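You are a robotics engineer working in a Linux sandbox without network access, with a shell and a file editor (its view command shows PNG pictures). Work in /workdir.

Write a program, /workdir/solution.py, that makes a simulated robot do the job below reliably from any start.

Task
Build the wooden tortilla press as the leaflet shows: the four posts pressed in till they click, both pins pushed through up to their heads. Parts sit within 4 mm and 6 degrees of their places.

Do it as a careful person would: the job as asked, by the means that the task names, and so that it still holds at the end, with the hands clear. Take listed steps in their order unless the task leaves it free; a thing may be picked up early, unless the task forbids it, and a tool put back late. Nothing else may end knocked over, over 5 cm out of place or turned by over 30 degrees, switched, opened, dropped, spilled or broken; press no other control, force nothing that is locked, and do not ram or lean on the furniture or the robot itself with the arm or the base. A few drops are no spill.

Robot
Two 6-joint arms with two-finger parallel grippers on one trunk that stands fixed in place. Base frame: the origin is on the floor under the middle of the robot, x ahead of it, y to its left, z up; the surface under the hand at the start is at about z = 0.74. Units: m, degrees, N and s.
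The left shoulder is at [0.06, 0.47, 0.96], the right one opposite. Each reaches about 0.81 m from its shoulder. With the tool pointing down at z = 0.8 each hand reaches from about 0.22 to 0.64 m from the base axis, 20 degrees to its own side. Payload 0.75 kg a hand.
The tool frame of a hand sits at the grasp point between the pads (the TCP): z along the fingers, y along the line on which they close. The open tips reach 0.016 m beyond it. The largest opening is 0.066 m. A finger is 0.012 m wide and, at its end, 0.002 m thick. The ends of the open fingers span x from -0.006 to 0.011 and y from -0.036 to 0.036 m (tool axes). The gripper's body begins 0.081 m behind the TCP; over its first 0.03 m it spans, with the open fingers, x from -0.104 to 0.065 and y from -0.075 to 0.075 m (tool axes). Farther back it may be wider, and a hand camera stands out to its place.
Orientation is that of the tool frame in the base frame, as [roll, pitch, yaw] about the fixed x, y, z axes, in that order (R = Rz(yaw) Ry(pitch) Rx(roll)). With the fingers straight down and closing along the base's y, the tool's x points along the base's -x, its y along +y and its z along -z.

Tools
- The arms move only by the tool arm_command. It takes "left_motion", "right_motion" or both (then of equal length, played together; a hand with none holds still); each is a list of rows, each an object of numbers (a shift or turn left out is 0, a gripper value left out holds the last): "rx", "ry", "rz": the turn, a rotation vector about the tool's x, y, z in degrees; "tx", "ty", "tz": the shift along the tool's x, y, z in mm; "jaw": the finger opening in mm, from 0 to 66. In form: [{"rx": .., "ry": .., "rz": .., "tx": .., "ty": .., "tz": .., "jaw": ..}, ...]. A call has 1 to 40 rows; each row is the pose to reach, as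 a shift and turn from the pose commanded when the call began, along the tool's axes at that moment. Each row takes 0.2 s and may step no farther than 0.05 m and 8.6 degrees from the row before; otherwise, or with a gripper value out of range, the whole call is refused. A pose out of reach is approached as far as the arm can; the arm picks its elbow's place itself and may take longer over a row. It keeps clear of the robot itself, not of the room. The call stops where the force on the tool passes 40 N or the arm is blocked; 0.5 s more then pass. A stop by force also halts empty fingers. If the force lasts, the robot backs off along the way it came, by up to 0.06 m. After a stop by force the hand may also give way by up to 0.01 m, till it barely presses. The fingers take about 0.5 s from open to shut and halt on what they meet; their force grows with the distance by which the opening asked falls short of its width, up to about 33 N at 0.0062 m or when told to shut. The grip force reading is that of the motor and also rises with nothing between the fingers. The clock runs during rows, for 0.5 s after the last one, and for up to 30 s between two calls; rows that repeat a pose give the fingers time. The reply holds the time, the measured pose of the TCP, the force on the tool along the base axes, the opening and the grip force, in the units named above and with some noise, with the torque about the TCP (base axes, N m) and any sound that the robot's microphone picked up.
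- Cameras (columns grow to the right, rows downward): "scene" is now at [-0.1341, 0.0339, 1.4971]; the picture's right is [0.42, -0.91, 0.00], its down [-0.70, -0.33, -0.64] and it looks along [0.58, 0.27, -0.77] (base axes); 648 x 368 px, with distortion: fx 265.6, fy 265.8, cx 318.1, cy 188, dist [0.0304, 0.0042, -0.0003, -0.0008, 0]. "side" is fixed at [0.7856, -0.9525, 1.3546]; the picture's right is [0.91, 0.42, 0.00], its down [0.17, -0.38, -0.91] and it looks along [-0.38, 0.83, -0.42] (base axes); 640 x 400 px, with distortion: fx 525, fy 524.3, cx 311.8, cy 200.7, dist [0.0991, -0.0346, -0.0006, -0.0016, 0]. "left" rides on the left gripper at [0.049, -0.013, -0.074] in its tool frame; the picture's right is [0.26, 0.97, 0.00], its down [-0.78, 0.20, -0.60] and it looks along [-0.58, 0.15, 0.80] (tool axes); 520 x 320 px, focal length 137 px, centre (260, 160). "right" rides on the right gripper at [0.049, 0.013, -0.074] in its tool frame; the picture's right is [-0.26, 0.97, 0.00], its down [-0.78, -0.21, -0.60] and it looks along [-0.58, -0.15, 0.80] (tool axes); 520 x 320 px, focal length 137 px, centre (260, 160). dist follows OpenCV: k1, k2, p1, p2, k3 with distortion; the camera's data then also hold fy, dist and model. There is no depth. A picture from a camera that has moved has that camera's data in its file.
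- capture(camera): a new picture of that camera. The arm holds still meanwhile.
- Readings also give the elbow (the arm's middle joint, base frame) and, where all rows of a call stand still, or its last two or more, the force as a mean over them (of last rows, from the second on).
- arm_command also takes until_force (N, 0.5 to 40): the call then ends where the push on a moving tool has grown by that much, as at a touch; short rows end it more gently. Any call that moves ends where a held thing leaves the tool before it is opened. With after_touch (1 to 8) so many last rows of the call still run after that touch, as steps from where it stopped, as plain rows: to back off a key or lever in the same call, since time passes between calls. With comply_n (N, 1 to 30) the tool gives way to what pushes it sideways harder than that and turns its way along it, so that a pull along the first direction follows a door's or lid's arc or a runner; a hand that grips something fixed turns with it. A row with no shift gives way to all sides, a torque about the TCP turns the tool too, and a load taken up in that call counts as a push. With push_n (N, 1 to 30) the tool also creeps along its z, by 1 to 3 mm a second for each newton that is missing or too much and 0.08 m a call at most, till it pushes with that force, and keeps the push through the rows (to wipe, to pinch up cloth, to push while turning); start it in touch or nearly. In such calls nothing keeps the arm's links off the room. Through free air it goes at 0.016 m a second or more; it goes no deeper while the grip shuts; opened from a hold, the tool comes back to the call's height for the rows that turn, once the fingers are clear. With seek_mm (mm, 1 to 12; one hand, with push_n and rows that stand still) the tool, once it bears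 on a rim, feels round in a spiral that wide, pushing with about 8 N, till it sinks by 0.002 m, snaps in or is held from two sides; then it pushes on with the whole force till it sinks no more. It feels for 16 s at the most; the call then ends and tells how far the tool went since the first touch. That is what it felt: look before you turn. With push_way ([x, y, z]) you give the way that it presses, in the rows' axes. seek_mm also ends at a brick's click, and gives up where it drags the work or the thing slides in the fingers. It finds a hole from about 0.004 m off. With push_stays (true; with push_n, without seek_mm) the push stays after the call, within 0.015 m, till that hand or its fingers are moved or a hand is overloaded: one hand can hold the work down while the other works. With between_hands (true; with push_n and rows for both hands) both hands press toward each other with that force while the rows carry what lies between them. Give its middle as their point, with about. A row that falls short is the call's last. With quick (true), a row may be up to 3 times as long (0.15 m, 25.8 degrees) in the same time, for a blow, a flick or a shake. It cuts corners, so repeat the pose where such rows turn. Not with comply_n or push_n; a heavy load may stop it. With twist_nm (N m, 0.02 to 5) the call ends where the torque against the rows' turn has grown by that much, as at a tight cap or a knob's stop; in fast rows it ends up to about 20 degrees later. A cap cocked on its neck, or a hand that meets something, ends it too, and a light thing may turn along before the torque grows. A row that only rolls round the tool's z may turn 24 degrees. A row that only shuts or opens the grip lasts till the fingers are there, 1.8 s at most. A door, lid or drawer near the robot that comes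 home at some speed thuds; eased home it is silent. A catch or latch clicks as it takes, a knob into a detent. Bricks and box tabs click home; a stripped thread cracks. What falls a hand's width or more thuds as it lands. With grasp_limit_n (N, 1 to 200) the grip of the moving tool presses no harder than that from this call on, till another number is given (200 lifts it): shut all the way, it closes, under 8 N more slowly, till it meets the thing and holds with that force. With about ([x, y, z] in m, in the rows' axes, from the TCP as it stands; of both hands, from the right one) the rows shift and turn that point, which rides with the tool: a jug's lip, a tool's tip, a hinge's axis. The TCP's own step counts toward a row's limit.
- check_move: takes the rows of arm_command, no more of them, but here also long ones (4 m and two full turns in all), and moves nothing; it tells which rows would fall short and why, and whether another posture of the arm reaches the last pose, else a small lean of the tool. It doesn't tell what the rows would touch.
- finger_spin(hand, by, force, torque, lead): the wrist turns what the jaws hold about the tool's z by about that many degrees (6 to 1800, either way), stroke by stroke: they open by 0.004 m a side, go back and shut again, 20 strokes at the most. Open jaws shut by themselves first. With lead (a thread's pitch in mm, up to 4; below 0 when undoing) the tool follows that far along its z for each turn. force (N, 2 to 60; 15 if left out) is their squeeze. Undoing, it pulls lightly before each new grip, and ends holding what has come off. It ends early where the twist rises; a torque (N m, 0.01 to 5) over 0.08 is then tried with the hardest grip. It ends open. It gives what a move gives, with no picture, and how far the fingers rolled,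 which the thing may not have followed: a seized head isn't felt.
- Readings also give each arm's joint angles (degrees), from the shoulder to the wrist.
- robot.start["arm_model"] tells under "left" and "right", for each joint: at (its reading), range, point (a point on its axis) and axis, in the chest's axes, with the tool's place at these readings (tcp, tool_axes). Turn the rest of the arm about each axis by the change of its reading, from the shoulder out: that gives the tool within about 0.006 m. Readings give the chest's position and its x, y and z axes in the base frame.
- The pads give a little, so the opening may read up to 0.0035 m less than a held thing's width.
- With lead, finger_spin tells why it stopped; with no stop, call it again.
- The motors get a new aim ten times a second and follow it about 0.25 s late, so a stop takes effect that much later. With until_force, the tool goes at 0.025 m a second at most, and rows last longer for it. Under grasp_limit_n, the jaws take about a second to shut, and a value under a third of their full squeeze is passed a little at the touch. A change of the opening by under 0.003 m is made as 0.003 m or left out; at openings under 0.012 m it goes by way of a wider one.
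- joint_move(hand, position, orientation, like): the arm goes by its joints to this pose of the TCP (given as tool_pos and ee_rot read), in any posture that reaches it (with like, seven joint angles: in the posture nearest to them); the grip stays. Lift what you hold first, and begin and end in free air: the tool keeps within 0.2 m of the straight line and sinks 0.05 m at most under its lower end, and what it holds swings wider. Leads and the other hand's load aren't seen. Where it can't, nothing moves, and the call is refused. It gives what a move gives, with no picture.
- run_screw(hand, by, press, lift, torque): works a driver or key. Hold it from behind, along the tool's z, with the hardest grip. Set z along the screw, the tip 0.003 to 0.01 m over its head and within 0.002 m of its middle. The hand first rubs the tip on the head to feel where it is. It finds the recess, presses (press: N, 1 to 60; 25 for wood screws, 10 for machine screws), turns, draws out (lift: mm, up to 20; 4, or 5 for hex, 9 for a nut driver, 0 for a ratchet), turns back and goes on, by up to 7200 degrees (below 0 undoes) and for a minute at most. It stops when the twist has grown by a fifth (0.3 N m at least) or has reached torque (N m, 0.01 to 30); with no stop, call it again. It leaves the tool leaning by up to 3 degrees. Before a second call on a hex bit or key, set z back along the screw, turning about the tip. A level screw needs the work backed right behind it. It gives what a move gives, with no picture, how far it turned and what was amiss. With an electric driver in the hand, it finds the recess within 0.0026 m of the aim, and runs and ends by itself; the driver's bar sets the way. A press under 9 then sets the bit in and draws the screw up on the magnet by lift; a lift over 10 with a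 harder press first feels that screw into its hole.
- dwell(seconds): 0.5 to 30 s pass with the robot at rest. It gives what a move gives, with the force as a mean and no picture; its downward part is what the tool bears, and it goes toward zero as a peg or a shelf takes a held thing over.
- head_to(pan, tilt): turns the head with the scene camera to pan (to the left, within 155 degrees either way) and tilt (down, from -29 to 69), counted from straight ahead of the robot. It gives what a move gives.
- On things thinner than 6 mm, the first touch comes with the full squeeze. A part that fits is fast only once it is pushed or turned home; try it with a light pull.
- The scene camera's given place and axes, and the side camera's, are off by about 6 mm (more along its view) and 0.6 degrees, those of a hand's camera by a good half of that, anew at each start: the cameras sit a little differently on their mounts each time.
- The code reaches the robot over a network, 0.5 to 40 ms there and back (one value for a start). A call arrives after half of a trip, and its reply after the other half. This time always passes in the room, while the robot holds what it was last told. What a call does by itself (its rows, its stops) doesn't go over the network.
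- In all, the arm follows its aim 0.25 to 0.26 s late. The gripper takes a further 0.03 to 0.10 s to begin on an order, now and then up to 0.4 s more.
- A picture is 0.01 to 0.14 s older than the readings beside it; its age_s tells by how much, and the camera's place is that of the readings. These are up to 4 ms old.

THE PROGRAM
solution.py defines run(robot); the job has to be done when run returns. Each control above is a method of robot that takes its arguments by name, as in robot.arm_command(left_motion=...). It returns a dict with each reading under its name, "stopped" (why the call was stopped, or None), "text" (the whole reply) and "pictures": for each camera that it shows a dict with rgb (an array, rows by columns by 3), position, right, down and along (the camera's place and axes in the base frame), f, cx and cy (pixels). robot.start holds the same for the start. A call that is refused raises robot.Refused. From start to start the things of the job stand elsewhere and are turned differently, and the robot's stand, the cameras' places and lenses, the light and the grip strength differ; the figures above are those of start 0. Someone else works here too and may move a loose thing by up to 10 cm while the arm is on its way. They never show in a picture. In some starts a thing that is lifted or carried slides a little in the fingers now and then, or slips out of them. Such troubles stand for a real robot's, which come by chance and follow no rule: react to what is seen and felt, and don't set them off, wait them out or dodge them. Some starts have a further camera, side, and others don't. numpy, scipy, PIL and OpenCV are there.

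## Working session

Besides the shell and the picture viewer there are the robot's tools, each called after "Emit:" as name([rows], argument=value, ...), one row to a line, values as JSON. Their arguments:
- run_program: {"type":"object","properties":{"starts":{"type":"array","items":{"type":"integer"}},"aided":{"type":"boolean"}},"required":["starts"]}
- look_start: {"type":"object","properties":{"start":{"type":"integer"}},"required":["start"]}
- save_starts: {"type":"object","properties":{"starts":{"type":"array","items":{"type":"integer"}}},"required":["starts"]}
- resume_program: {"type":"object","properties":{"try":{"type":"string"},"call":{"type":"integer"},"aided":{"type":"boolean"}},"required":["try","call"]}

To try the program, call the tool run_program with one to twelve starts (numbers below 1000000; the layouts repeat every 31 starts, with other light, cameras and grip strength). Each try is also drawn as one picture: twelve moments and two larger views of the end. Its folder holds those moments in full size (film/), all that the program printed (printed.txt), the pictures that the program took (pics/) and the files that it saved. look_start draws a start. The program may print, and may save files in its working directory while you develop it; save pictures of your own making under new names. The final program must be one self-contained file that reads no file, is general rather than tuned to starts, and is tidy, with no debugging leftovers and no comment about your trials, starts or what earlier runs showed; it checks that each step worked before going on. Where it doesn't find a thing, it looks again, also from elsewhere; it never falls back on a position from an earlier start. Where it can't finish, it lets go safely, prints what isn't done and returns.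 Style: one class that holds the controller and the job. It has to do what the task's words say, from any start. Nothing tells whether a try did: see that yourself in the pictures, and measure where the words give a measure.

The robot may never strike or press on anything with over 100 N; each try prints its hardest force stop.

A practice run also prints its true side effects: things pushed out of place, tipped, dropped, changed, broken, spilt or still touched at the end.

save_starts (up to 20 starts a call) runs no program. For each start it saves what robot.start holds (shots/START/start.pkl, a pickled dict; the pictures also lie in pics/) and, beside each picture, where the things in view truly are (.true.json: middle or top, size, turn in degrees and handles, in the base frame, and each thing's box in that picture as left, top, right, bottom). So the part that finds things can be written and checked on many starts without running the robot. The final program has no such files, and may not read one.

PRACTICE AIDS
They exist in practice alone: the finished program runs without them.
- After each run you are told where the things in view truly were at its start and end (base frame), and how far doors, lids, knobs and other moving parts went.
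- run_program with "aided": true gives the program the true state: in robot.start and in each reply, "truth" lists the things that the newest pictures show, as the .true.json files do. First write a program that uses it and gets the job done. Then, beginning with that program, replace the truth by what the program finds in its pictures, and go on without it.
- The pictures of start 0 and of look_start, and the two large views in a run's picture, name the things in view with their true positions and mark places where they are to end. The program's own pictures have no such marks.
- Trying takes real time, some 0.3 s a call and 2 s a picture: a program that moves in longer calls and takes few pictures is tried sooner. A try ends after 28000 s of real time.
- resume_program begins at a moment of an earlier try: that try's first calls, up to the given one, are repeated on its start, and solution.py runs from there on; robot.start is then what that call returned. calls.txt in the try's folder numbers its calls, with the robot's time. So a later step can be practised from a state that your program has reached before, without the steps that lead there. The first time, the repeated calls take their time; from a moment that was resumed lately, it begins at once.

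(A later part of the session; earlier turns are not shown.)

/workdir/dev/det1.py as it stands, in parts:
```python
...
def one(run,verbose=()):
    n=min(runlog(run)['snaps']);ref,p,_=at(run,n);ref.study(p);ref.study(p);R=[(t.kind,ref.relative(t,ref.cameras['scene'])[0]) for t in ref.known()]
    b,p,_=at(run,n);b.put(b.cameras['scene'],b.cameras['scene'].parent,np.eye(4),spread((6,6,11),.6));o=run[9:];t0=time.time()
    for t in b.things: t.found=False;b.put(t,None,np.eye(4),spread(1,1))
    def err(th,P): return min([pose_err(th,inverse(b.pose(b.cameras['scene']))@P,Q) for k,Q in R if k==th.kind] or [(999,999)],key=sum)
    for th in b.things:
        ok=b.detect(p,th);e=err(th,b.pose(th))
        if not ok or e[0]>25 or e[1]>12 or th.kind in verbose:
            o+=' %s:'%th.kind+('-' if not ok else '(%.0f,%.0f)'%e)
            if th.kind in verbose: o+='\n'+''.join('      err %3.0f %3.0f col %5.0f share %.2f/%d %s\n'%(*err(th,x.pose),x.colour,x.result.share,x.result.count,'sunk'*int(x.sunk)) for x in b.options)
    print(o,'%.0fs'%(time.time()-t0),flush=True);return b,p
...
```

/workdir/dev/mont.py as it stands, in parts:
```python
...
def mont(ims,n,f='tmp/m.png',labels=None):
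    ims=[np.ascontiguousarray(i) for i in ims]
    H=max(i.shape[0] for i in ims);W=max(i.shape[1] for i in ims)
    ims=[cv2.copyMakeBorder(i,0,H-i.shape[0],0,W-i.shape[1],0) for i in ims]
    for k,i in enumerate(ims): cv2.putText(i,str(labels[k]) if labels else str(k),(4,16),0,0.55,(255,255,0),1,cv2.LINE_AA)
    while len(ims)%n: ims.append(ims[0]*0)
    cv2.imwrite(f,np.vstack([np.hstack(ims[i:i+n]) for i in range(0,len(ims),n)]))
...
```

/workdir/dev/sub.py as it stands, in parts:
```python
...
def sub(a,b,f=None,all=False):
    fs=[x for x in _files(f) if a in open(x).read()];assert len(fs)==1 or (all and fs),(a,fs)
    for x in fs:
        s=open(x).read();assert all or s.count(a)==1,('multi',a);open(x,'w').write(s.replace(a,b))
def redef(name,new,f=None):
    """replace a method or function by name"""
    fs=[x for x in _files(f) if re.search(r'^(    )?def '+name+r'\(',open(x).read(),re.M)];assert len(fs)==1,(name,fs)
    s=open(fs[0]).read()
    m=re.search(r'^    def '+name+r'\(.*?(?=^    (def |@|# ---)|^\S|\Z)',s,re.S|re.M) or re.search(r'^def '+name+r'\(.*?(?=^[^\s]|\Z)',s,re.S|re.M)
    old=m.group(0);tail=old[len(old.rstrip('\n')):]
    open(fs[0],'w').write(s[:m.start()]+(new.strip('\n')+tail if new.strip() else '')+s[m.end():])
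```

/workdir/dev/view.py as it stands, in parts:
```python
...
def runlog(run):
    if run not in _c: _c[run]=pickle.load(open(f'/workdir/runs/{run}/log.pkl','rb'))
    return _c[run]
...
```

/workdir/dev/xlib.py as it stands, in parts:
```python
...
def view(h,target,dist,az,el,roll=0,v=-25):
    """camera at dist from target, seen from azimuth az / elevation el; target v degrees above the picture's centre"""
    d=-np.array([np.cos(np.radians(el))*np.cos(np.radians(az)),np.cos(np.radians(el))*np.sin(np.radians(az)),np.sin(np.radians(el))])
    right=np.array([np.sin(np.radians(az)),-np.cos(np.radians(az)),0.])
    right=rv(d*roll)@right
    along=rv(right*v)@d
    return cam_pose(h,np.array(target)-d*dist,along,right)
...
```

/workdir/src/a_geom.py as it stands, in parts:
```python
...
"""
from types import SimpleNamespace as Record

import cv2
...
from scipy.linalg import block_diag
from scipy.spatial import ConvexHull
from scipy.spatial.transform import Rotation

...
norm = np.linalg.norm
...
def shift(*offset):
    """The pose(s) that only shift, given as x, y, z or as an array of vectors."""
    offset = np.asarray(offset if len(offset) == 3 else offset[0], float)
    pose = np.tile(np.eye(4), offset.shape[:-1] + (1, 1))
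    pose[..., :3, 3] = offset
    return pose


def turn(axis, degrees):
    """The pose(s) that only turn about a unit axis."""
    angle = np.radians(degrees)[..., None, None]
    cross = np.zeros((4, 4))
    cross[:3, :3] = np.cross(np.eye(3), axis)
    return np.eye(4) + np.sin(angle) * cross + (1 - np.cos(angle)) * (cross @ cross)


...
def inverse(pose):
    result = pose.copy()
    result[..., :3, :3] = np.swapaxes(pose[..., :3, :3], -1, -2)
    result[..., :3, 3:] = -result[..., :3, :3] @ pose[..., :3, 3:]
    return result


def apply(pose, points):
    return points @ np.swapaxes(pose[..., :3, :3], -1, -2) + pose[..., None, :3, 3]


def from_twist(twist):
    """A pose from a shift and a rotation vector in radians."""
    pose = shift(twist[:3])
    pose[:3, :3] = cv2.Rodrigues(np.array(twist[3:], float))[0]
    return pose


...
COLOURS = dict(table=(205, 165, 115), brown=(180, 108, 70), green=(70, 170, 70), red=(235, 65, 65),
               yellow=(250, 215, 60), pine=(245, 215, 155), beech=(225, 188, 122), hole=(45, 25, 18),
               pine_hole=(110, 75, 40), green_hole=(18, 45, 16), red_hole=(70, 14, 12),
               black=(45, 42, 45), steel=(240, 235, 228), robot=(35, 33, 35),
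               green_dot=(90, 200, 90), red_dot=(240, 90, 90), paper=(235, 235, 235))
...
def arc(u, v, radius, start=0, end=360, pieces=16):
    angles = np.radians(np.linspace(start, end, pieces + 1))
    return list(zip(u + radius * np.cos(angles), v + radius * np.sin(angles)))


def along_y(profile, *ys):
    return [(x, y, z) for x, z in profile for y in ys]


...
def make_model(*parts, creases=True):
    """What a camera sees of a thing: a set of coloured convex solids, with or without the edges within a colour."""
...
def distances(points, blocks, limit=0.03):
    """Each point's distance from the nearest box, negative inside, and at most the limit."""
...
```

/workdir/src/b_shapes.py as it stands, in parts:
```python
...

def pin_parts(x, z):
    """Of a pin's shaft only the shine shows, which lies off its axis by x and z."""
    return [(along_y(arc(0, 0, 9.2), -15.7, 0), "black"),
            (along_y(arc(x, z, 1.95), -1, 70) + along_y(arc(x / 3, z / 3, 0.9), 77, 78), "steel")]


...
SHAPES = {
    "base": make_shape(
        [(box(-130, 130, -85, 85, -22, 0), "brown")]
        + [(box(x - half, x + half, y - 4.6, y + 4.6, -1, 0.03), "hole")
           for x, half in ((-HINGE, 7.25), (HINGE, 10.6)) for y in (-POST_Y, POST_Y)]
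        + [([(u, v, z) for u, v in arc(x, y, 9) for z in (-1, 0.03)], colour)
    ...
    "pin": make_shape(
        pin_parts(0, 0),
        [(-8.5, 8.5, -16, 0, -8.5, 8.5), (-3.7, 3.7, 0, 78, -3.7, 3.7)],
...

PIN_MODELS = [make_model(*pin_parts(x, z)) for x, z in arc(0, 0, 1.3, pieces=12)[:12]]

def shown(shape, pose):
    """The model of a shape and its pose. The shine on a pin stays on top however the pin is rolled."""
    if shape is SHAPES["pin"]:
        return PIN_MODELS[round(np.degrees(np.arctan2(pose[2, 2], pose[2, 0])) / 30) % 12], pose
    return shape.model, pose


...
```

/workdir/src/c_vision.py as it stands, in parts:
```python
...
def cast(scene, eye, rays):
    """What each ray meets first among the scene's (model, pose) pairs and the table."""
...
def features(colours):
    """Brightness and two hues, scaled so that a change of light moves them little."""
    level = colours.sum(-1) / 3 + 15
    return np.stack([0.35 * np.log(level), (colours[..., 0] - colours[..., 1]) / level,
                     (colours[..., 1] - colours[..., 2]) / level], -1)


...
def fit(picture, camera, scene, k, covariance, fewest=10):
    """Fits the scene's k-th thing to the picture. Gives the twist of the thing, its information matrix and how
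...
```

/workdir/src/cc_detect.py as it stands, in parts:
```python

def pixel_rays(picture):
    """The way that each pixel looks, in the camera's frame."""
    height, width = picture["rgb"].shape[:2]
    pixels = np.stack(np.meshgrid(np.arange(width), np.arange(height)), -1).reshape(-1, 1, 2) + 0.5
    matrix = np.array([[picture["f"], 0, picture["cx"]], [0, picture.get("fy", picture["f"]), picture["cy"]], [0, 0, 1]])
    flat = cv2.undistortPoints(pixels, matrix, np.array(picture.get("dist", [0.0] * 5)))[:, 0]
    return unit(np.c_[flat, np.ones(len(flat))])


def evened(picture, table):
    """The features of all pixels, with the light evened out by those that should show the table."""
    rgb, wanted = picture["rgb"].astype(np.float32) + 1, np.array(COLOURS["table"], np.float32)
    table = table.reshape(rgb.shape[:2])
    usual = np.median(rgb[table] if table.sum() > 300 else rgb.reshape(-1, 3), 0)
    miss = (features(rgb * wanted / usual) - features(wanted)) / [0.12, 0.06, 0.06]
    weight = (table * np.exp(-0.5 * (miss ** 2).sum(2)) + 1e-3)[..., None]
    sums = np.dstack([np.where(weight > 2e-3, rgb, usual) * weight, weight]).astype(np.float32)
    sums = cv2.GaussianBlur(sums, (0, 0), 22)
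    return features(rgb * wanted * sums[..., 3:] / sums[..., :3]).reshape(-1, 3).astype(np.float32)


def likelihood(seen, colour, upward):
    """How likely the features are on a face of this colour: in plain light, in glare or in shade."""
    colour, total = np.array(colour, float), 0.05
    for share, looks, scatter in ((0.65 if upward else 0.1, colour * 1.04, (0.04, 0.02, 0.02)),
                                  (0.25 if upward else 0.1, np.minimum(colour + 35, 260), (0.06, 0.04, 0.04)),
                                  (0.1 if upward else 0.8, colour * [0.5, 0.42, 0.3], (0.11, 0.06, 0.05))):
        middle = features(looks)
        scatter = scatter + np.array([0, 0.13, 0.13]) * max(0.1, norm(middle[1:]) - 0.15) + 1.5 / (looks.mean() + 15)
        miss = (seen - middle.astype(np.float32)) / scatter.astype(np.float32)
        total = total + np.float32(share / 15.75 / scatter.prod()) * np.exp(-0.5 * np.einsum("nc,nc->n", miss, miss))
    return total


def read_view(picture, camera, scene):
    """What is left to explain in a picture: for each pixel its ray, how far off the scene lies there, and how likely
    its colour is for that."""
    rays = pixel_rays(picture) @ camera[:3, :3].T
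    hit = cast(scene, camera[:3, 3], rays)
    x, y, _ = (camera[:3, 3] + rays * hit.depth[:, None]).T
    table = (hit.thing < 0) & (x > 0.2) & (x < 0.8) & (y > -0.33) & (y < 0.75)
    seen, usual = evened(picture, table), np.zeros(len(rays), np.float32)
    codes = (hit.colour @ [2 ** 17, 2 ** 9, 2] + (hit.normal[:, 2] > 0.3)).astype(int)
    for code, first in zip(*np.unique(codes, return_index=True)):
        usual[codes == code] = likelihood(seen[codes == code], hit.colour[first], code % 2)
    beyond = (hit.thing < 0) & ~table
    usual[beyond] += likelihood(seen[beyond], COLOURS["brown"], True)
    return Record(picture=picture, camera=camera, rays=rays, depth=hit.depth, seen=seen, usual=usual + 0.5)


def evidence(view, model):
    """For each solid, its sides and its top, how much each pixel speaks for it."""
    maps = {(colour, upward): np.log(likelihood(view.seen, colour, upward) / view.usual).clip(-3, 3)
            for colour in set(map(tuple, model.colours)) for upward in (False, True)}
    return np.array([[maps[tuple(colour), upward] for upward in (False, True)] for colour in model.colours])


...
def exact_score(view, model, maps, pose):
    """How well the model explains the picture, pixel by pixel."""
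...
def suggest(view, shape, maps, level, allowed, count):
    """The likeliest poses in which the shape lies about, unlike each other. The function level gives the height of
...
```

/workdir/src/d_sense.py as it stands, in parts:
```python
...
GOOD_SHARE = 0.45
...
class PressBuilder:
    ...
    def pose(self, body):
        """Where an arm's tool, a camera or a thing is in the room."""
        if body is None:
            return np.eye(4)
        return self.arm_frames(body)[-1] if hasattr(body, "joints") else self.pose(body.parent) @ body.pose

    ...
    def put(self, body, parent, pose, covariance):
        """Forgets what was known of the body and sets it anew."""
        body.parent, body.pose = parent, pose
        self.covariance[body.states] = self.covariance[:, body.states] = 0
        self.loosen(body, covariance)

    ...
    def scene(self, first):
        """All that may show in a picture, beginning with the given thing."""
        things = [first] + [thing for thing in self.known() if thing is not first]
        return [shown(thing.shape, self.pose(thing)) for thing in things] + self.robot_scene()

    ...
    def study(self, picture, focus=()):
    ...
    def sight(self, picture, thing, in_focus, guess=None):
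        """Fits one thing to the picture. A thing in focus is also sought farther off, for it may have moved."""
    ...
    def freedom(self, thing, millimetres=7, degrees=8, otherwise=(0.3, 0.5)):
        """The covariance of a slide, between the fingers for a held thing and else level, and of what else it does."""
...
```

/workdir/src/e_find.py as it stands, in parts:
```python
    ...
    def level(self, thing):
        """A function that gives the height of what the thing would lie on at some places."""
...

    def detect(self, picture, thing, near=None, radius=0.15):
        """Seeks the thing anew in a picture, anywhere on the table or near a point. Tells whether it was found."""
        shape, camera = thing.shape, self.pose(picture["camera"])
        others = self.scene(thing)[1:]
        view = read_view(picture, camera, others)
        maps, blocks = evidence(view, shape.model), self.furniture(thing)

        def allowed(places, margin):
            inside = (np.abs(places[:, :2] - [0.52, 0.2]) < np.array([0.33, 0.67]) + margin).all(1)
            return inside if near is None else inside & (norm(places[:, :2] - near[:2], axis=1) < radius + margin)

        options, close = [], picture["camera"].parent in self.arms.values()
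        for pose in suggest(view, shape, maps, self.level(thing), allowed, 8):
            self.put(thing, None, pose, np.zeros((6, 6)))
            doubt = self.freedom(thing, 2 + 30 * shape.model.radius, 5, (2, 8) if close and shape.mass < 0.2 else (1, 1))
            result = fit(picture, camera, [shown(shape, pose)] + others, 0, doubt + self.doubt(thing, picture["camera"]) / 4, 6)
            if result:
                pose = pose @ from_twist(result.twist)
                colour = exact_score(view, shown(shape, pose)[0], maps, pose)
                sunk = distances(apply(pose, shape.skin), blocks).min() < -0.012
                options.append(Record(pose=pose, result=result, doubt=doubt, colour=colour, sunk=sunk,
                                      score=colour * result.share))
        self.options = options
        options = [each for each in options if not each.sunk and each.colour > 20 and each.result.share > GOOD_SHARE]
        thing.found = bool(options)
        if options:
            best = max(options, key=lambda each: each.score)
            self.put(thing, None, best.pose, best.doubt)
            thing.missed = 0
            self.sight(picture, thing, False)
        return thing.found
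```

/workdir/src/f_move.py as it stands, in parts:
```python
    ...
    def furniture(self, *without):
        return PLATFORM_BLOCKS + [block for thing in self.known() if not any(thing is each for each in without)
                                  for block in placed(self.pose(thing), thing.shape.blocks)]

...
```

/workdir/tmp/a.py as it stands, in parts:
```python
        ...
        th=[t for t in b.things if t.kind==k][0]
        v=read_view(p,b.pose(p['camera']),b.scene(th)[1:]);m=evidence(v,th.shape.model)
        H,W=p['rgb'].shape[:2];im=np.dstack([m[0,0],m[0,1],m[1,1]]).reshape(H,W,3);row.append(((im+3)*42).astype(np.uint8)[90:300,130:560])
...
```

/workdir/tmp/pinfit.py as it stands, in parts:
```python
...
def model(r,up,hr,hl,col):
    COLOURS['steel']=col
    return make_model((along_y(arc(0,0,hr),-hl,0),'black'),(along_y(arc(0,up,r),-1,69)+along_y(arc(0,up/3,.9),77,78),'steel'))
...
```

View /workdir/tmp/m.png

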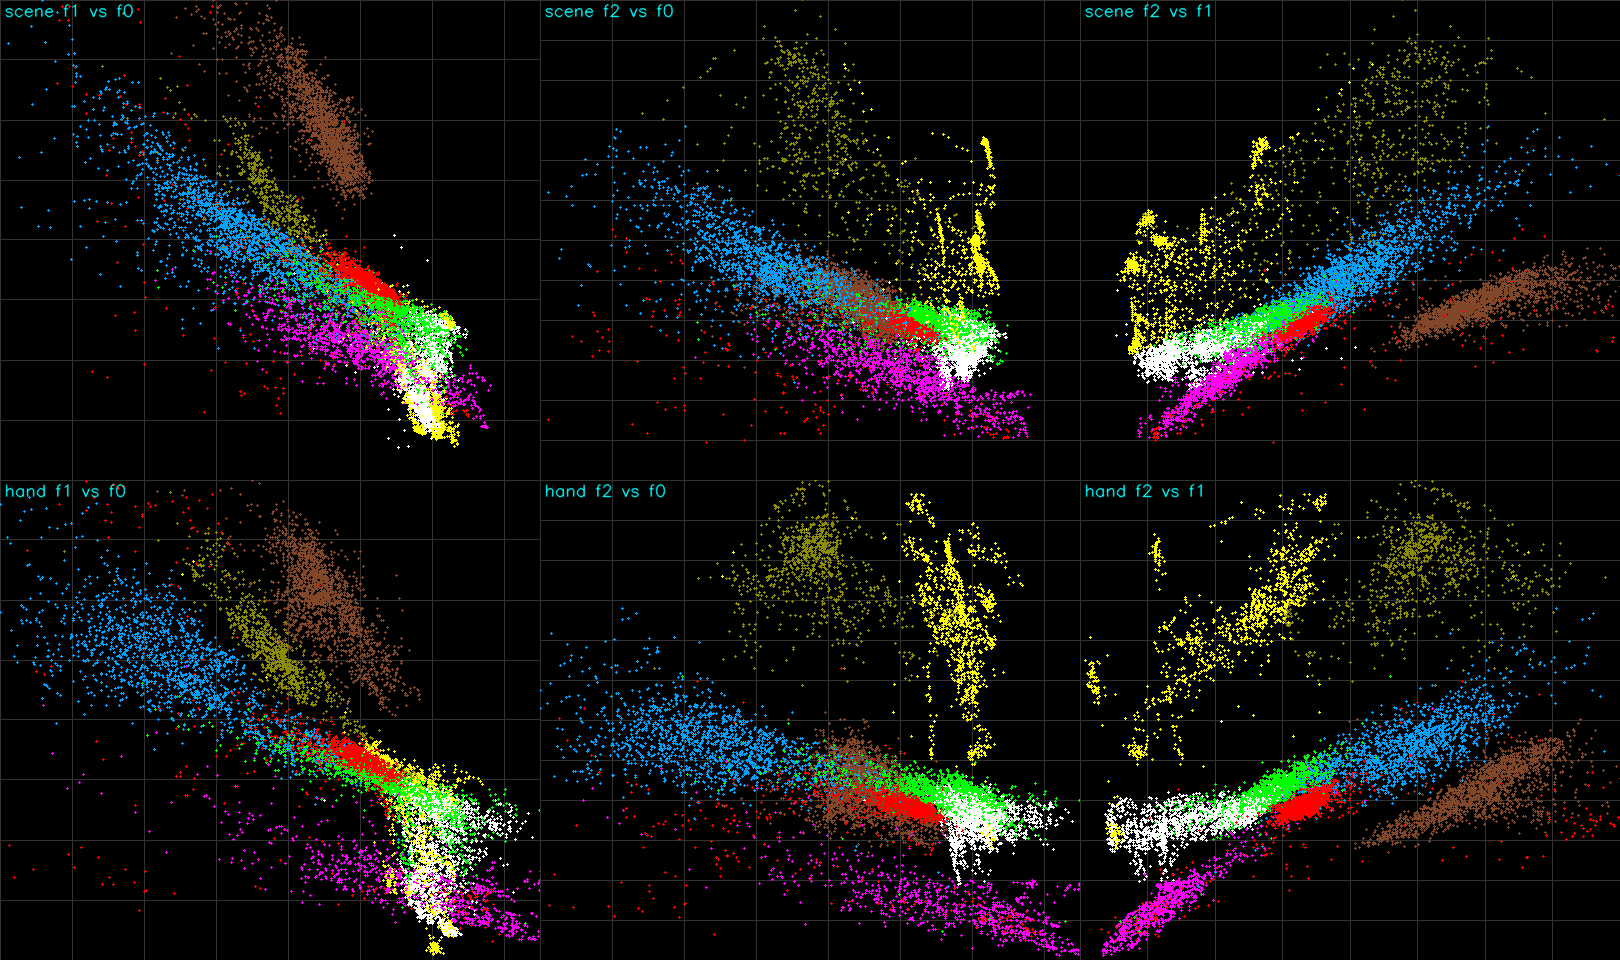

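```bash
cd /workdir && cat dev/sub.py && cat > tmp/ed.py <<'E'
from dev.sub import *
sub('from types import SimpleNamespace as Record\n','from functools import lru_cache\nfrom types import SimpleNamespace as Record\n')
sub('from scipy.spatial import ConvexHull\n','from scipy.ndimage import gaussian_filter\nfrom scipy.spatial import ConvexHull\n')
redef('evened','''def evened(picture, table):
    """The features of all pixels, with the light evened out by those that should show the table."""
    rgb, wanted = picture["rgb"].astype(np.float32) + 1, np.array(COLOURS["table"], np.float32)
    table = table.reshape(rgb.shape[:2])
    light = np.median(rgb[table] if table.sum() > 300 else rgb.reshape(-1, 3), 0)
    for scatter in ((0.12, 0.06, 0.06), (0.05, 0.03, 0.018)):
        miss = (features(rgb * wanted / light) - features(wanted)) / scatter
        weight = (table * np.exp(-0.5 * (miss ** 2).sum(2)))[..., None]
        sums = cv2.GaussianBlur(np.dstack([rgb * weight + light / 100, weight + 0.01]).astype(np.float32), (0, 0), 22)
        light = sums[..., :3] / sums[..., 3:]
    return features(rgb * wanted / light).reshape(-1, 3).astype(np.float32)
''')
redef('likelihood','''def colour_cells(seen):
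    return np.ravel_multi_index(((seen - [0.9, -1.4, -0.3]) / 0.02).astype(int).T, COLOUR_CELLS, mode="clip")


@lru_cache(None)
def likelihood(colour, upward):
    """How likely each cell of features is on a face of this colour, in chance shade, glare and overexposure."""
    random, count = np.random.default_rng(0), 200000

    def either(chance, usual, rare):
        return np.where(random.random((count, 1)) < chance, rare, usual)

    def normal(mean, scatter, columns=1):
        return random.normal(mean, scatter, (count, columns))

    shade = either(0.25 if upward else 0.85, normal(0.02, 0.1), normal(-0.6, 0.35))
    looks = colour * np.exp(shade * (1 + normal(1, 0.25) * [0, 0.25, 0.7]) + normal(0, 0.01 + np.ptp(colour) / 2e4, 3))
    glare = either(0.3 if upward else 0.1, normal(0, 1500), normal(0, 100) ** 2) * np.exp(2 * shade)
    looks = np.minimum(np.sqrt(np.maximum(looks ** 2 + glare, 25)), normal(255, 30) * normal(1, 0.03, 3))
    looks += either(0.2, 0, normal(0, 0.3) ** 2) * (COLOURS["table"] - looks) + normal(0, 1.5, 3)
    cells = np.bincount(colour_cells(features(looks.clip(0))), minlength=np.prod(COLOUR_CELLS)).reshape(COLOUR_CELLS)
    return gaussian_filter(cells.astype(np.float32), 0.6).ravel() / np.float32(count * 0.02 ** 3) + np.float32(0.05)
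''')
redef('read_view','''def read_view(picture, camera, scene):
    """What is left to explain in a picture: for each pixel its ray, how far off the scene lies there, its colour, and
    how likely that colour is for the scene."""
    rays = pixel_rays(picture) @ camera[:3, :3].T
    hit = cast(scene, camera[:3, 3], rays)
    x, y, _ = (camera[:3, 3] + rays * hit.depth[:, None]).T
    table = (hit.thing < 0) & (x > 0.2) & (x < 0.8) & (y > -0.33) & (y < 0.75)
    seen, usual = evened(picture, table), np.zeros(len(rays), np.float32)
    cells, codes = colour_cells(seen), (hit.colour @ [2 ** 17, 2 ** 9, 2] + (hit.normal[:, 2] > 0.3)).astype(int)
    for code, first in zip(*np.unique(codes, return_index=True)):
        usual[codes == code] = likelihood(tuple(hit.colour[first]), code % 2)[cells[codes == code]]
    miss = seen - features(np.array(COLOURS["table"], np.float32))
    plain = miss[table & (norm(miss / [0.08, 0.06, 0.04], axis=1) < 1)]
    grain = (plain.T @ plain + 0.01 * np.eye(3)) / (len(plain) + 30)
    bare = np.exp(-0.5 * (miss @ np.linalg.inv(grain) * miss).sum(1)) / np.sqrt(np.linalg.det(2 * np.pi * grain))
    usual = np.where(hit.thing < 0, 0.1 * usual + bare + ~table * likelihood(COLOURS["brown"], True)[cells], usual)
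    return Record(picture=picture, camera=camera, rays=rays, depth=hit.depth, cells=cells, usual=usual + 0.5)
''')
redef('evidence','''def evidence(view, model):
    """For each solid, its sides and its top, how much each pixel speaks for it."""
    maps = {colour: [np.log(likelihood(colour, upward)[view.cells] / view.usual).clip(-3, 3) for upward in (False, True)]
            for colour in set(map(tuple, model.colours))}
    return np.array([maps[tuple(colour)] for colour in model.colours], np.float32)
''')
sub('def pixel_rays(picture):','COLOUR_CELLS = (66, 190, 110)\n\n\ndef pixel_rays(picture):')
redef('pin_parts','''def pin_parts(x, z, radius):
    return [(along_y(arc(0, 0, 9.2), -15.7, 0), "black"),
            (along_y(arc(x, z, radius), -1, 70) + along_y(arc(x / 3, z / 3, radius / 2.2), 77, 78), "steel")]
''')
sub('pin_parts(0, 0),','pin_parts(0, 0, 3.9),')
sub('make_model(*pin_parts(x, z))','make_model(*pin_parts(x, z, 1.95))')
sub('"""The model of a shape and its pose. The shine on a pin stays on top however the pin is rolled."""','"""The model of a shape and its pose. Of a pin\'s shaft only the shine has edges, and that stays on top."""')
sub('exact_score(view, shown(shape, pose)[0], maps, pose)','exact_score(view, shape.model, maps, pose)')
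E
./py tmp/ed.py && cat > tmp/v2.py <<'E'
from dev.view import *
ims=[]
for run,n,k,ks in (('016_start2',0,0,('lever','pin')),('016_start4',0,0,('lever','pin')),('016_start2',61,'lever',('lever','block')),('016_start24',48,'pin',('rest','pin'))):
    n=n or min(runlog(run)['snaps']);b,p,_=at(run,n);b.study(p)
    for t in b.things:
        if t.kind in('lever','rest','pin','block'): t.found=False
    t0=time.time();v=read_view(p,b.pose(p['camera']),b.scene(b.base));sl=np.s_[:320,100:620] if not k else np.s_[:,:]
    ims.append(p['rgb'][...,::-1][sl])
    for kk in ks:
        m=evidence(v,SHAPES[kk].model);m=np.stack([m[0,0],m[0,1],m[1,1]],-1).reshape(p['rgb'].shape)
        ims.append(((m+3)*42).astype(np.uint8)[sl])
    print(time.time()-t0)
mont(ims,3)
E
./py tmp/v2.py
```

```text
import re,glob
def _files(f): return [('/workdir/'+f)] if f else sorted(glob.glob('/workdir/src/*.py'))
def sub(a,b,f=None,all=False):
    fs=[x for x in _files(f) if a in open(x).read()];assert len(fs)==1 or (all and fs),(a,fs)
    for x in fs:
        s=open(x).read();assert all or s.count(a)==1,('multi',a);open(x,'w').write(s.replace(a,b))
def redef(name,new,f=None):
    """replace a method or function by name"""
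    fs=[x for x in _files(f) if re.search(r'^(    )?def '+name+r'\(',open(x).read(),re.M)];assert len(fs)==1,(name,fs)
    s=open(fs[0]).read()
    m=re.search(r'^    def '+name+r'\(.*?(?=^    (def |@|# ---)|^\S|\Z)',s,re.S|re.M) or re.search(r'^def '+name+r'\(.*?(?=^[^\s]|\Z)',s,re.S|re.M)
    old=m.group(0);tail=old[len(old.rstrip('\n')):]
    open(fs[0],'w').write(s[:m.start()]+(new.strip('\n')+tail if new.strip() else '')+s[m.end():])
2.3174889087677
0.3647611141204834
0.6544537544250488
0.48389482498168945
```

View /workdir/tmp/m.png

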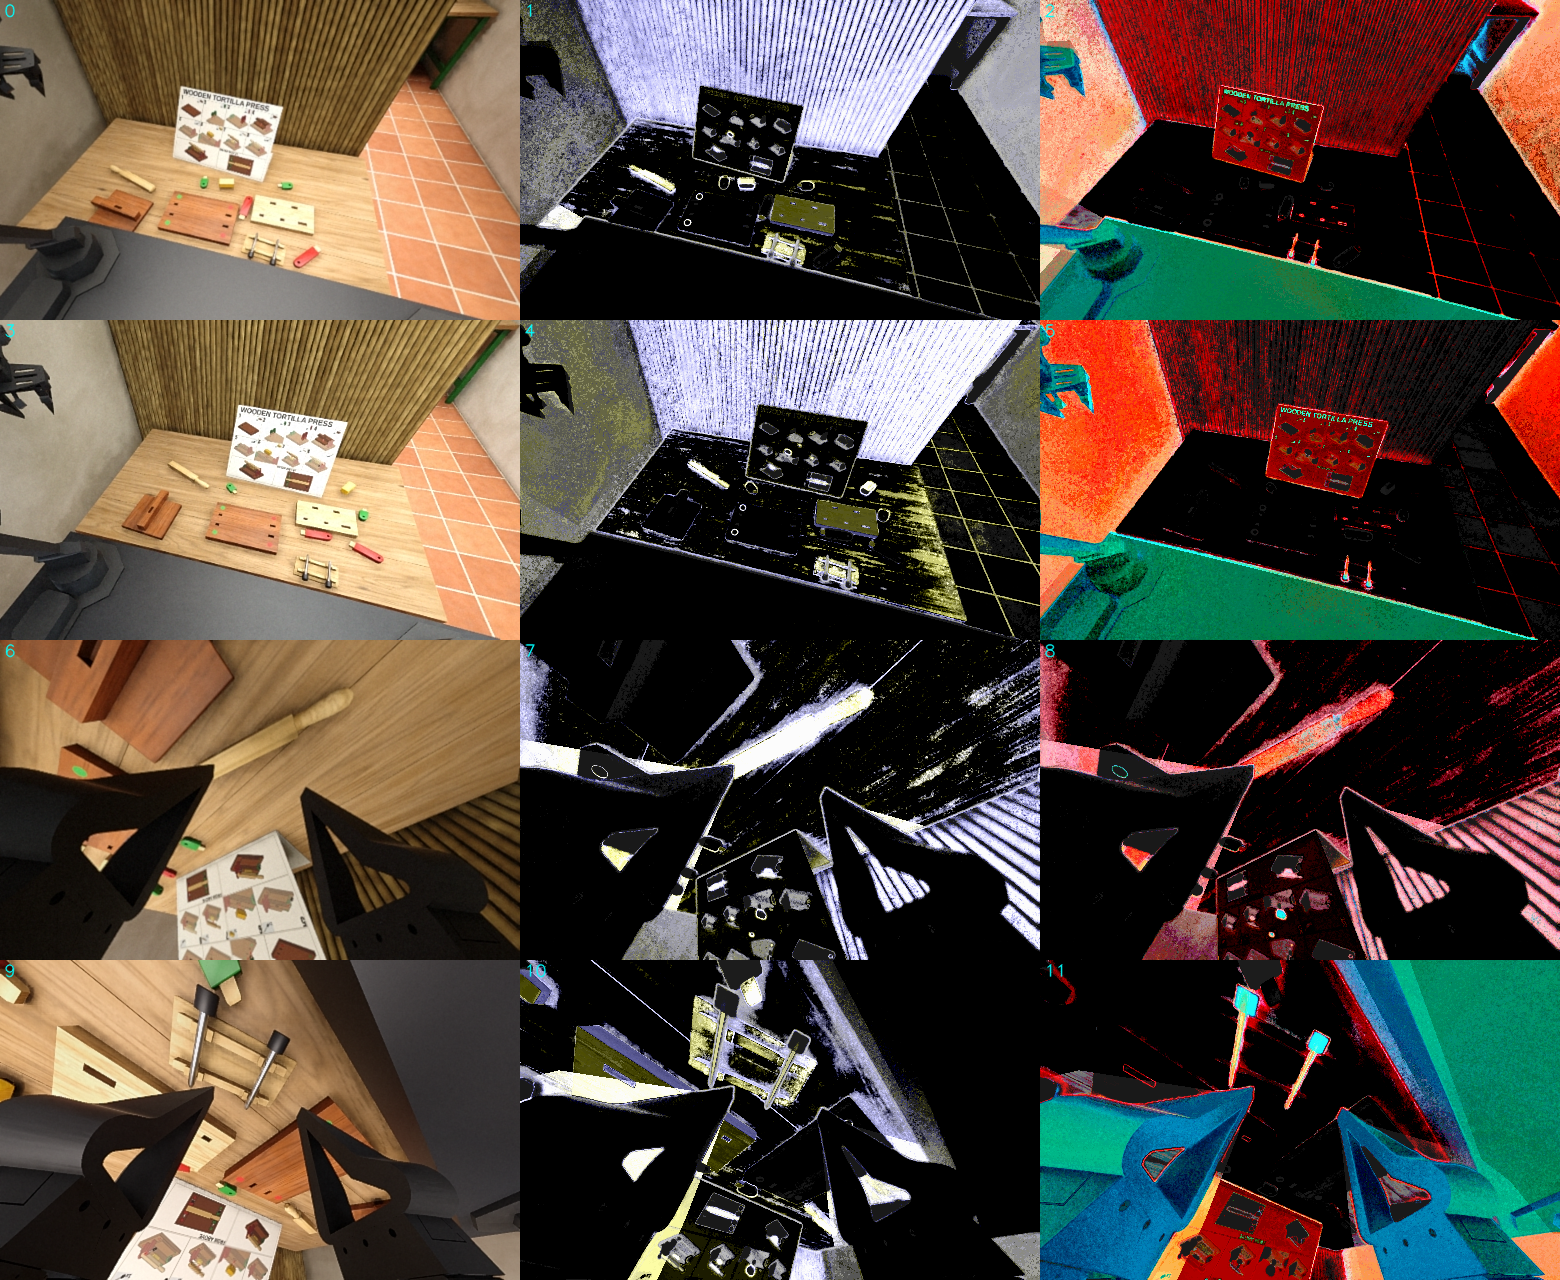

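```bash
cd /workdir && cat > tmp/ed.py <<'E'
from dev.sub import *
sub('''    cells = np.bincount(colour_cells(features(looks.clip(0))), minlength=np.prod(COLOUR_CELLS)).reshape(COLOUR_CELLS)
    return gaussian_filter(cells.astype(np.float32), 0.6).ravel() / np.float32(count * 0.02 ** 3) + np.float32(0.05)
''','''    return density(colour_cells(features(looks.clip(0)))) + np.float32(0.05)
''')
sub('''@lru_cache(None)
def likelihood''','''def density(cells):
    counts = np.bincount(cells, minlength=np.prod(COLOUR_CELLS)).reshape(COLOUR_CELLS).astype(np.float32)
    return gaussian_filter(counts, 0.6).ravel() / np.float32((len(cells) + 1) * 0.02 ** 3)


@lru_cache(None)
def likelihood''')
sub('''    table = (hit.thing < 0) & (x > 0.2) & (x < 0.8) & (y > -0.33) & (y < 0.75)
''','''    table, beyond = ((hit.thing < 0) & way for way in (on_table(x, y, 0.05), ~on_table(x, y, -0.05)))
''')
sub('''    usual = np.where(hit.thing < 0, 0.1 * usual + bare + ~table * likelihood(COLOURS["brown"], True)[cells], usual)
''','''    usual = np.where(hit.thing < 0, 0.1 * usual + bare + 2 * beyond * density(cells[beyond])[cells], usual)
''')
sub('def pixel_rays(picture):','''def on_table(x, y, margin):
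    return (x > 0.2 - margin) & (x < 0.85 + margin) & (y > -0.4 - margin) & (y < 0.8 + margin)


def pixel_rays(picture):''')
redef('detect','''    def detect(self, picture, thing, near=None, radius=0.15):
        """Seeks the thing anew in a picture, anywhere on the table or near a point. Tells whether it was found."""
        shape, camera, others = thing.shape, self.pose(picture["camera"]), self.scene(thing)[1:]
        view = read_view(picture, camera, others)
        maps, blocks = evidence(view, shape.model), self.furniture(thing)
        close = picture["camera"].parent in self.arms.values()

        def allowed(places, margin):
            inside = on_table(places[:, 0], places[:, 1], 0.05 + margin)
            return inside if near is None else inside & (norm(places[:, :2] - near[:2], axis=1) < radius + margin)

        def judge(pose):
            self.put(thing, None, pose, np.zeros((6, 6)))
            doubt = self.freedom(thing, 2 + 30 * shape.model.radius, 5, (2, 6) if close and shape.holders else (1, 1))
            result = fit(picture, camera, [shown(shape, pose)] + others, 0, doubt + self.doubt(thing, picture["camera"]) / 4, 6)
            pose = pose @ from_twist(result.twist) if result else pose
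            colour = exact_score(view, shape.model, maps, pose)
            sunk = distances(apply(pose, shape.skin), blocks).min() < -0.012
            share = result.share if result else 0
            return Record(pose=pose, doubt=doubt, colour=colour, share=share, sunk=sunk, count=result and result.count,
                          score=colour * (share + 0.2) * (not sunk))

        options = [judge(pose) for pose in suggest(view, shape, maps, self.level(thing), allowed, 6)]
        if options:
            pose = max(options, key=lambda option: option.score).pose
            for own in (shape.model.middle, shape.model.solids[0].corners.mean(0)):
                pivot = shift(apply(pose, own[None])[0])
                options.append(judge(pivot @ turn(Z, 180) @ inverse(pivot) @ pose))
        self.options = options
        best = max(options, key=lambda option: option.score, default=None)
        thing.found = bool(best) and best.score > 30 and best.share > (GOOD_SHARE if close else 0.25)
        if thing.found:
            self.put(thing, None, best.pose, best.doubt)
            thing.missed = 0
            self.sight(picture, thing, False)
        return thing.found
''')
sub("x.result.share,x.result.count,","x.share,x.count or 0,",'dev/det1.py')
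sub("if not ok or e[0]>25 or e[1]>12 or th.kind in verbose:","bs=max(b.options,key=lambda x:x.score,default=None)\n        if os.environ.get('A') and bs: o+=' [%s %.0f %.2f]'%(th.kind[:2],bs.colour,bs.share)\n        if not ok or e[0]>25 or e[1]>12 or th.kind in verbose:",'dev/det1.py')
E
./py tmp/ed.py && (A=1 ./py dev/det1.py 2 4 5 6 10 15 > tmp/o1 & A=1 ./py dev/det1.py 17 20 21 24 25 27 > tmp/o2; wait; cat tmp/o1 tmp/o2)
```

```text
2 [le 5937 0.92] [ba 7126 0.87] [pl 3134 0.91] [bo 4626 0.99] [ta 205 0.91] [ta 203 0.65] [sh 120 0.71] [sh 104 0.84] [bl 290 0.59] block:(2,180) [re 1071 0.81] [le 1021 0.88] [pi 100 0.79] [pi 76 0.75] 11s
4 [le 4342 0.23] leaflet:- [ba 6822 0.97] [pl 4176 0.89] [bo 3788 0.93] [ta 280 0.75] [ta 128 0.03] tall post:- [sh 97 0.58] [sh 61 0.82] [bl 146 0.46] block:(10,179) [re 1132 0.82] [le 848 0.82] [pi 127 0.85] [pi 171 0.25] pin:(846,28) 8s
5 [le 4233 0.47] leaflet:(999,999) [ba 10236 0.99] [pl 6116 0.88] [bo 4136 0.52] board:(77,1) [ta 331 0.89] [ta 285 0.91] [sh 330 0.85] [sh 182 0.81] short post:(2,90) [bl 832 0.85] [re 1660 0.79] [le 1244 0.91] [pi 232 1.00] [pi 224 0.93] 8s
6 [le 3665 0.98] leaflet:(999,999) [ba 6139 0.91] [pl 4651 0.90] [bo 5196 0.99] [ta 404 0.95] [ta 174 0.84] [sh 267 0.89] [sh 144 0.85] [bl 419 0.74] [re 1625 0.82] [le 821 0.67] [pi 151 0.95] [pi 119 0.91] 8s
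10 [le 3451 1.00] [ba 5805 0.95] [pl 3817 0.90] [bo 5553 0.95] [ta 220 0.94] [ta 252 0.78] [sh 128 0.79] [sh 117 0.87] [bl 229 0.51] block:(9,49) [re 1400 0.80] [le 1225 0.83] [pi 172 0.08] pin:- [pi 172 0.08] pin:- 8s
15 [le 570 0.32] leaflet:(162,180) [ba 7272 0.98] [pl 3553 0.70] plate:(22,90) [bo 455 0.17] board:- [ta 332 0.95] [ta 214 0.90] [sh 103 0.88] short post:- [sh 103 0.88] short post:- [bl 139 0.40] block:(11,180) [re 636 0.45] rest:(176,20) [le 1032 0.80] [pi 77 0.74] [pi 43 0.87] 7s
17 [le 4331 1.00] leaflet:(999,999) [ba 4696 0.94] [pl 3531 0.91] [bo 3434 0.96] [ta 279 0.86] tall post:- [sh 107 0.69] [sh 98 0.59] [bl 295 0.55] block:(10,180) [re 800 0.79] [le 749 0.74] lever:(19,89) [pi 61 0.70] [pi 29 0.22] pin:- 10s
20 [le 874 0.43] leaflet:(153,179) [ba 2953 0.34] base:(274,177) [pl 5235 0.59] plate:- [bo 2431 0.16] board:- [ta 704 0.85] [ta 372 0.82] tall post:- [sh 290 0.90] [sh 220 0.72] short post:- [bl 673 0.79] block:(3,24) [re 2080 0.46] rest:(172,16) [le 1838 0.45] lever:(33,177) [pi 252 0.92] [pi 252 0.89] 8s
21 [le 70 0.25] leaflet:- [ba 5600 0.91] [pl 4013 0.88] [bo 4634 0.99] [ta 239 0.88] [ta 203 0.85] [sh 177 0.62] [sh 115 0.83] [bl 342 0.78] block:(5,32) [re 980 0.83] [le 1119 0.84] [pi 166 0.84] [pi 158 0.65] 8s
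24 [le 6190 0.90] [ba 5744 0.54] base:(18,180) [pl 5528 0.81] [bo 6644 0.99] [ta 555 0.94] [ta 345 0.95] [sh 194 0.66] [sh 31 0.58] short post:- [bl 348 0.49] block:(10,180) [re 1443 0.82] [le 1423 0.85] [pi 179 0.95] [pi 89 0.98] 8s
25 [le 2105 1.00] leaflet:(999,999) [ba 8515 0.95] [pl 5337 0.88] [bo 6242 0.99] [ta 233 0.88] [ta 180 0.89] [sh 349 0.68] [sh 165 0.71] short post:(10,90) [bl 950 0.83] [re 1639 0.81] [le 1375 0.83] [pi 194 0.88] [pi 163 0.91] 8s
27 [le 4985 0.41] leaflet:(138,180) [ba 4366 0.37] base:(208,99) [pl 1317 0.30] plate:(224,100) [bo 6987 0.95] [ta 872 0.84] [ta 388 0.89] [sh 457 0.86] [sh 318 0.86] [bl 456 0.70] block:- [re 2094 0.80] [le 1590 0.44] lever:(402,89) [pi 232 0.97] [pi 220 0.97] 9s
```

```bash
cd /workdir && M=1 V=leaflet ./py dev/det1.py 4 15 20 27 21 10
```

```text
4 leaflet:-
      err 702  86 col  4342 share 0.23/219 
      err 778  86 col  3350 share 0.18/173 sunk
      err 653  86 col  2937 share 0.27/196 
      err 156 180 col  1727 share 0.35/218 
      err 111 156 col  1286 share 0.25/226 
      err  38  93 col   549 share 0.27/193 
      err 683  89 col -13828 share 0.09/298 
      err 683  89 col -13833 share 0.09/298 
 tall post:- block:(10,179) pin:(846,28) 10s
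15 leaflet:(162,180)
      err 162 180 col   570 share 0.32/215 
      err 113 154 col    52 share 0.29/219 
      err 110 120 col   -29 share 0.24/66 
      err 245 134 col  -160 share 0.00/0 
      err 188   5 col -11763 share 0.33/255 
      err 187   5 col -11680 share 0.34/255 
 plate:(22,90) board:- short post:- short post:- block:(11,180) rest:(176,20) 7s
20 leaflet:(153,179)
      err 153 179 col   874 share 0.43/245 
      err 132 146 col   294 share 0.27/243 
      err  60  86 col  -267 share 0.36/218 
      err 168   2 col -11346 share 0.25/292 
      err 168   2 col -11329 share 0.25/292 
 base:(274,177) plate:- board:- tall post:- short post:- block:(3,24) rest:(172,16) lever:(33,177) 8s
27 leaflet:(138,180)
      err 138 180 col  4985 share 0.41/261 
      err  69 142 col  1301 share 0.26/263 
      err  74 112 col   143 share 0.20/249 
      err  77 100 col  -231 share 0.19/232 
      err  87   1 col -4749 share 0.56/327 
      err 137 102 col   -67 share 0.28/228 
      err 146   5 col -8355 share 0.30/321 
      err 146   5 col -8358 share 0.31/320 
 base:(208,99) plate:(224,100) block:- lever:(402,89) 9s
21 leaflet:-
      err 999 999 col -1205 share 0.22/228 
      err 999 999 col  -134 share 0.27/183 
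      err 999 999 col    70 share 0.25/56 
      err 999 999 col  -331 share 0.30/184 
      err 999 999 col  -389 share 0.23/187 
      err 999 999 col    -2 share 0.21/48 
      err 999 999 col  -436 share 0.31/177 
      err 999 999 col  -432 share 0.31/177 
 block:(5,32) 8s
10 leaflet:(0,0)
      err 140 180 col  3021 share 0.32/226 
      err  97 155 col  1979 share 0.26/231 
      err   1   1 col  3496 share 0.92/248 
      err   0   0 col  3451 share 1.00/248 
      err  34  96 col   887 share 0.20/206 
      err 202 176 col  -357 share 0.29/219 
      err  18 179 col  -708 share 0.29/215 
      err  16 180 col  -696 share 0.25/205 
 block:(9,49) pin:- pin:- 8s
```

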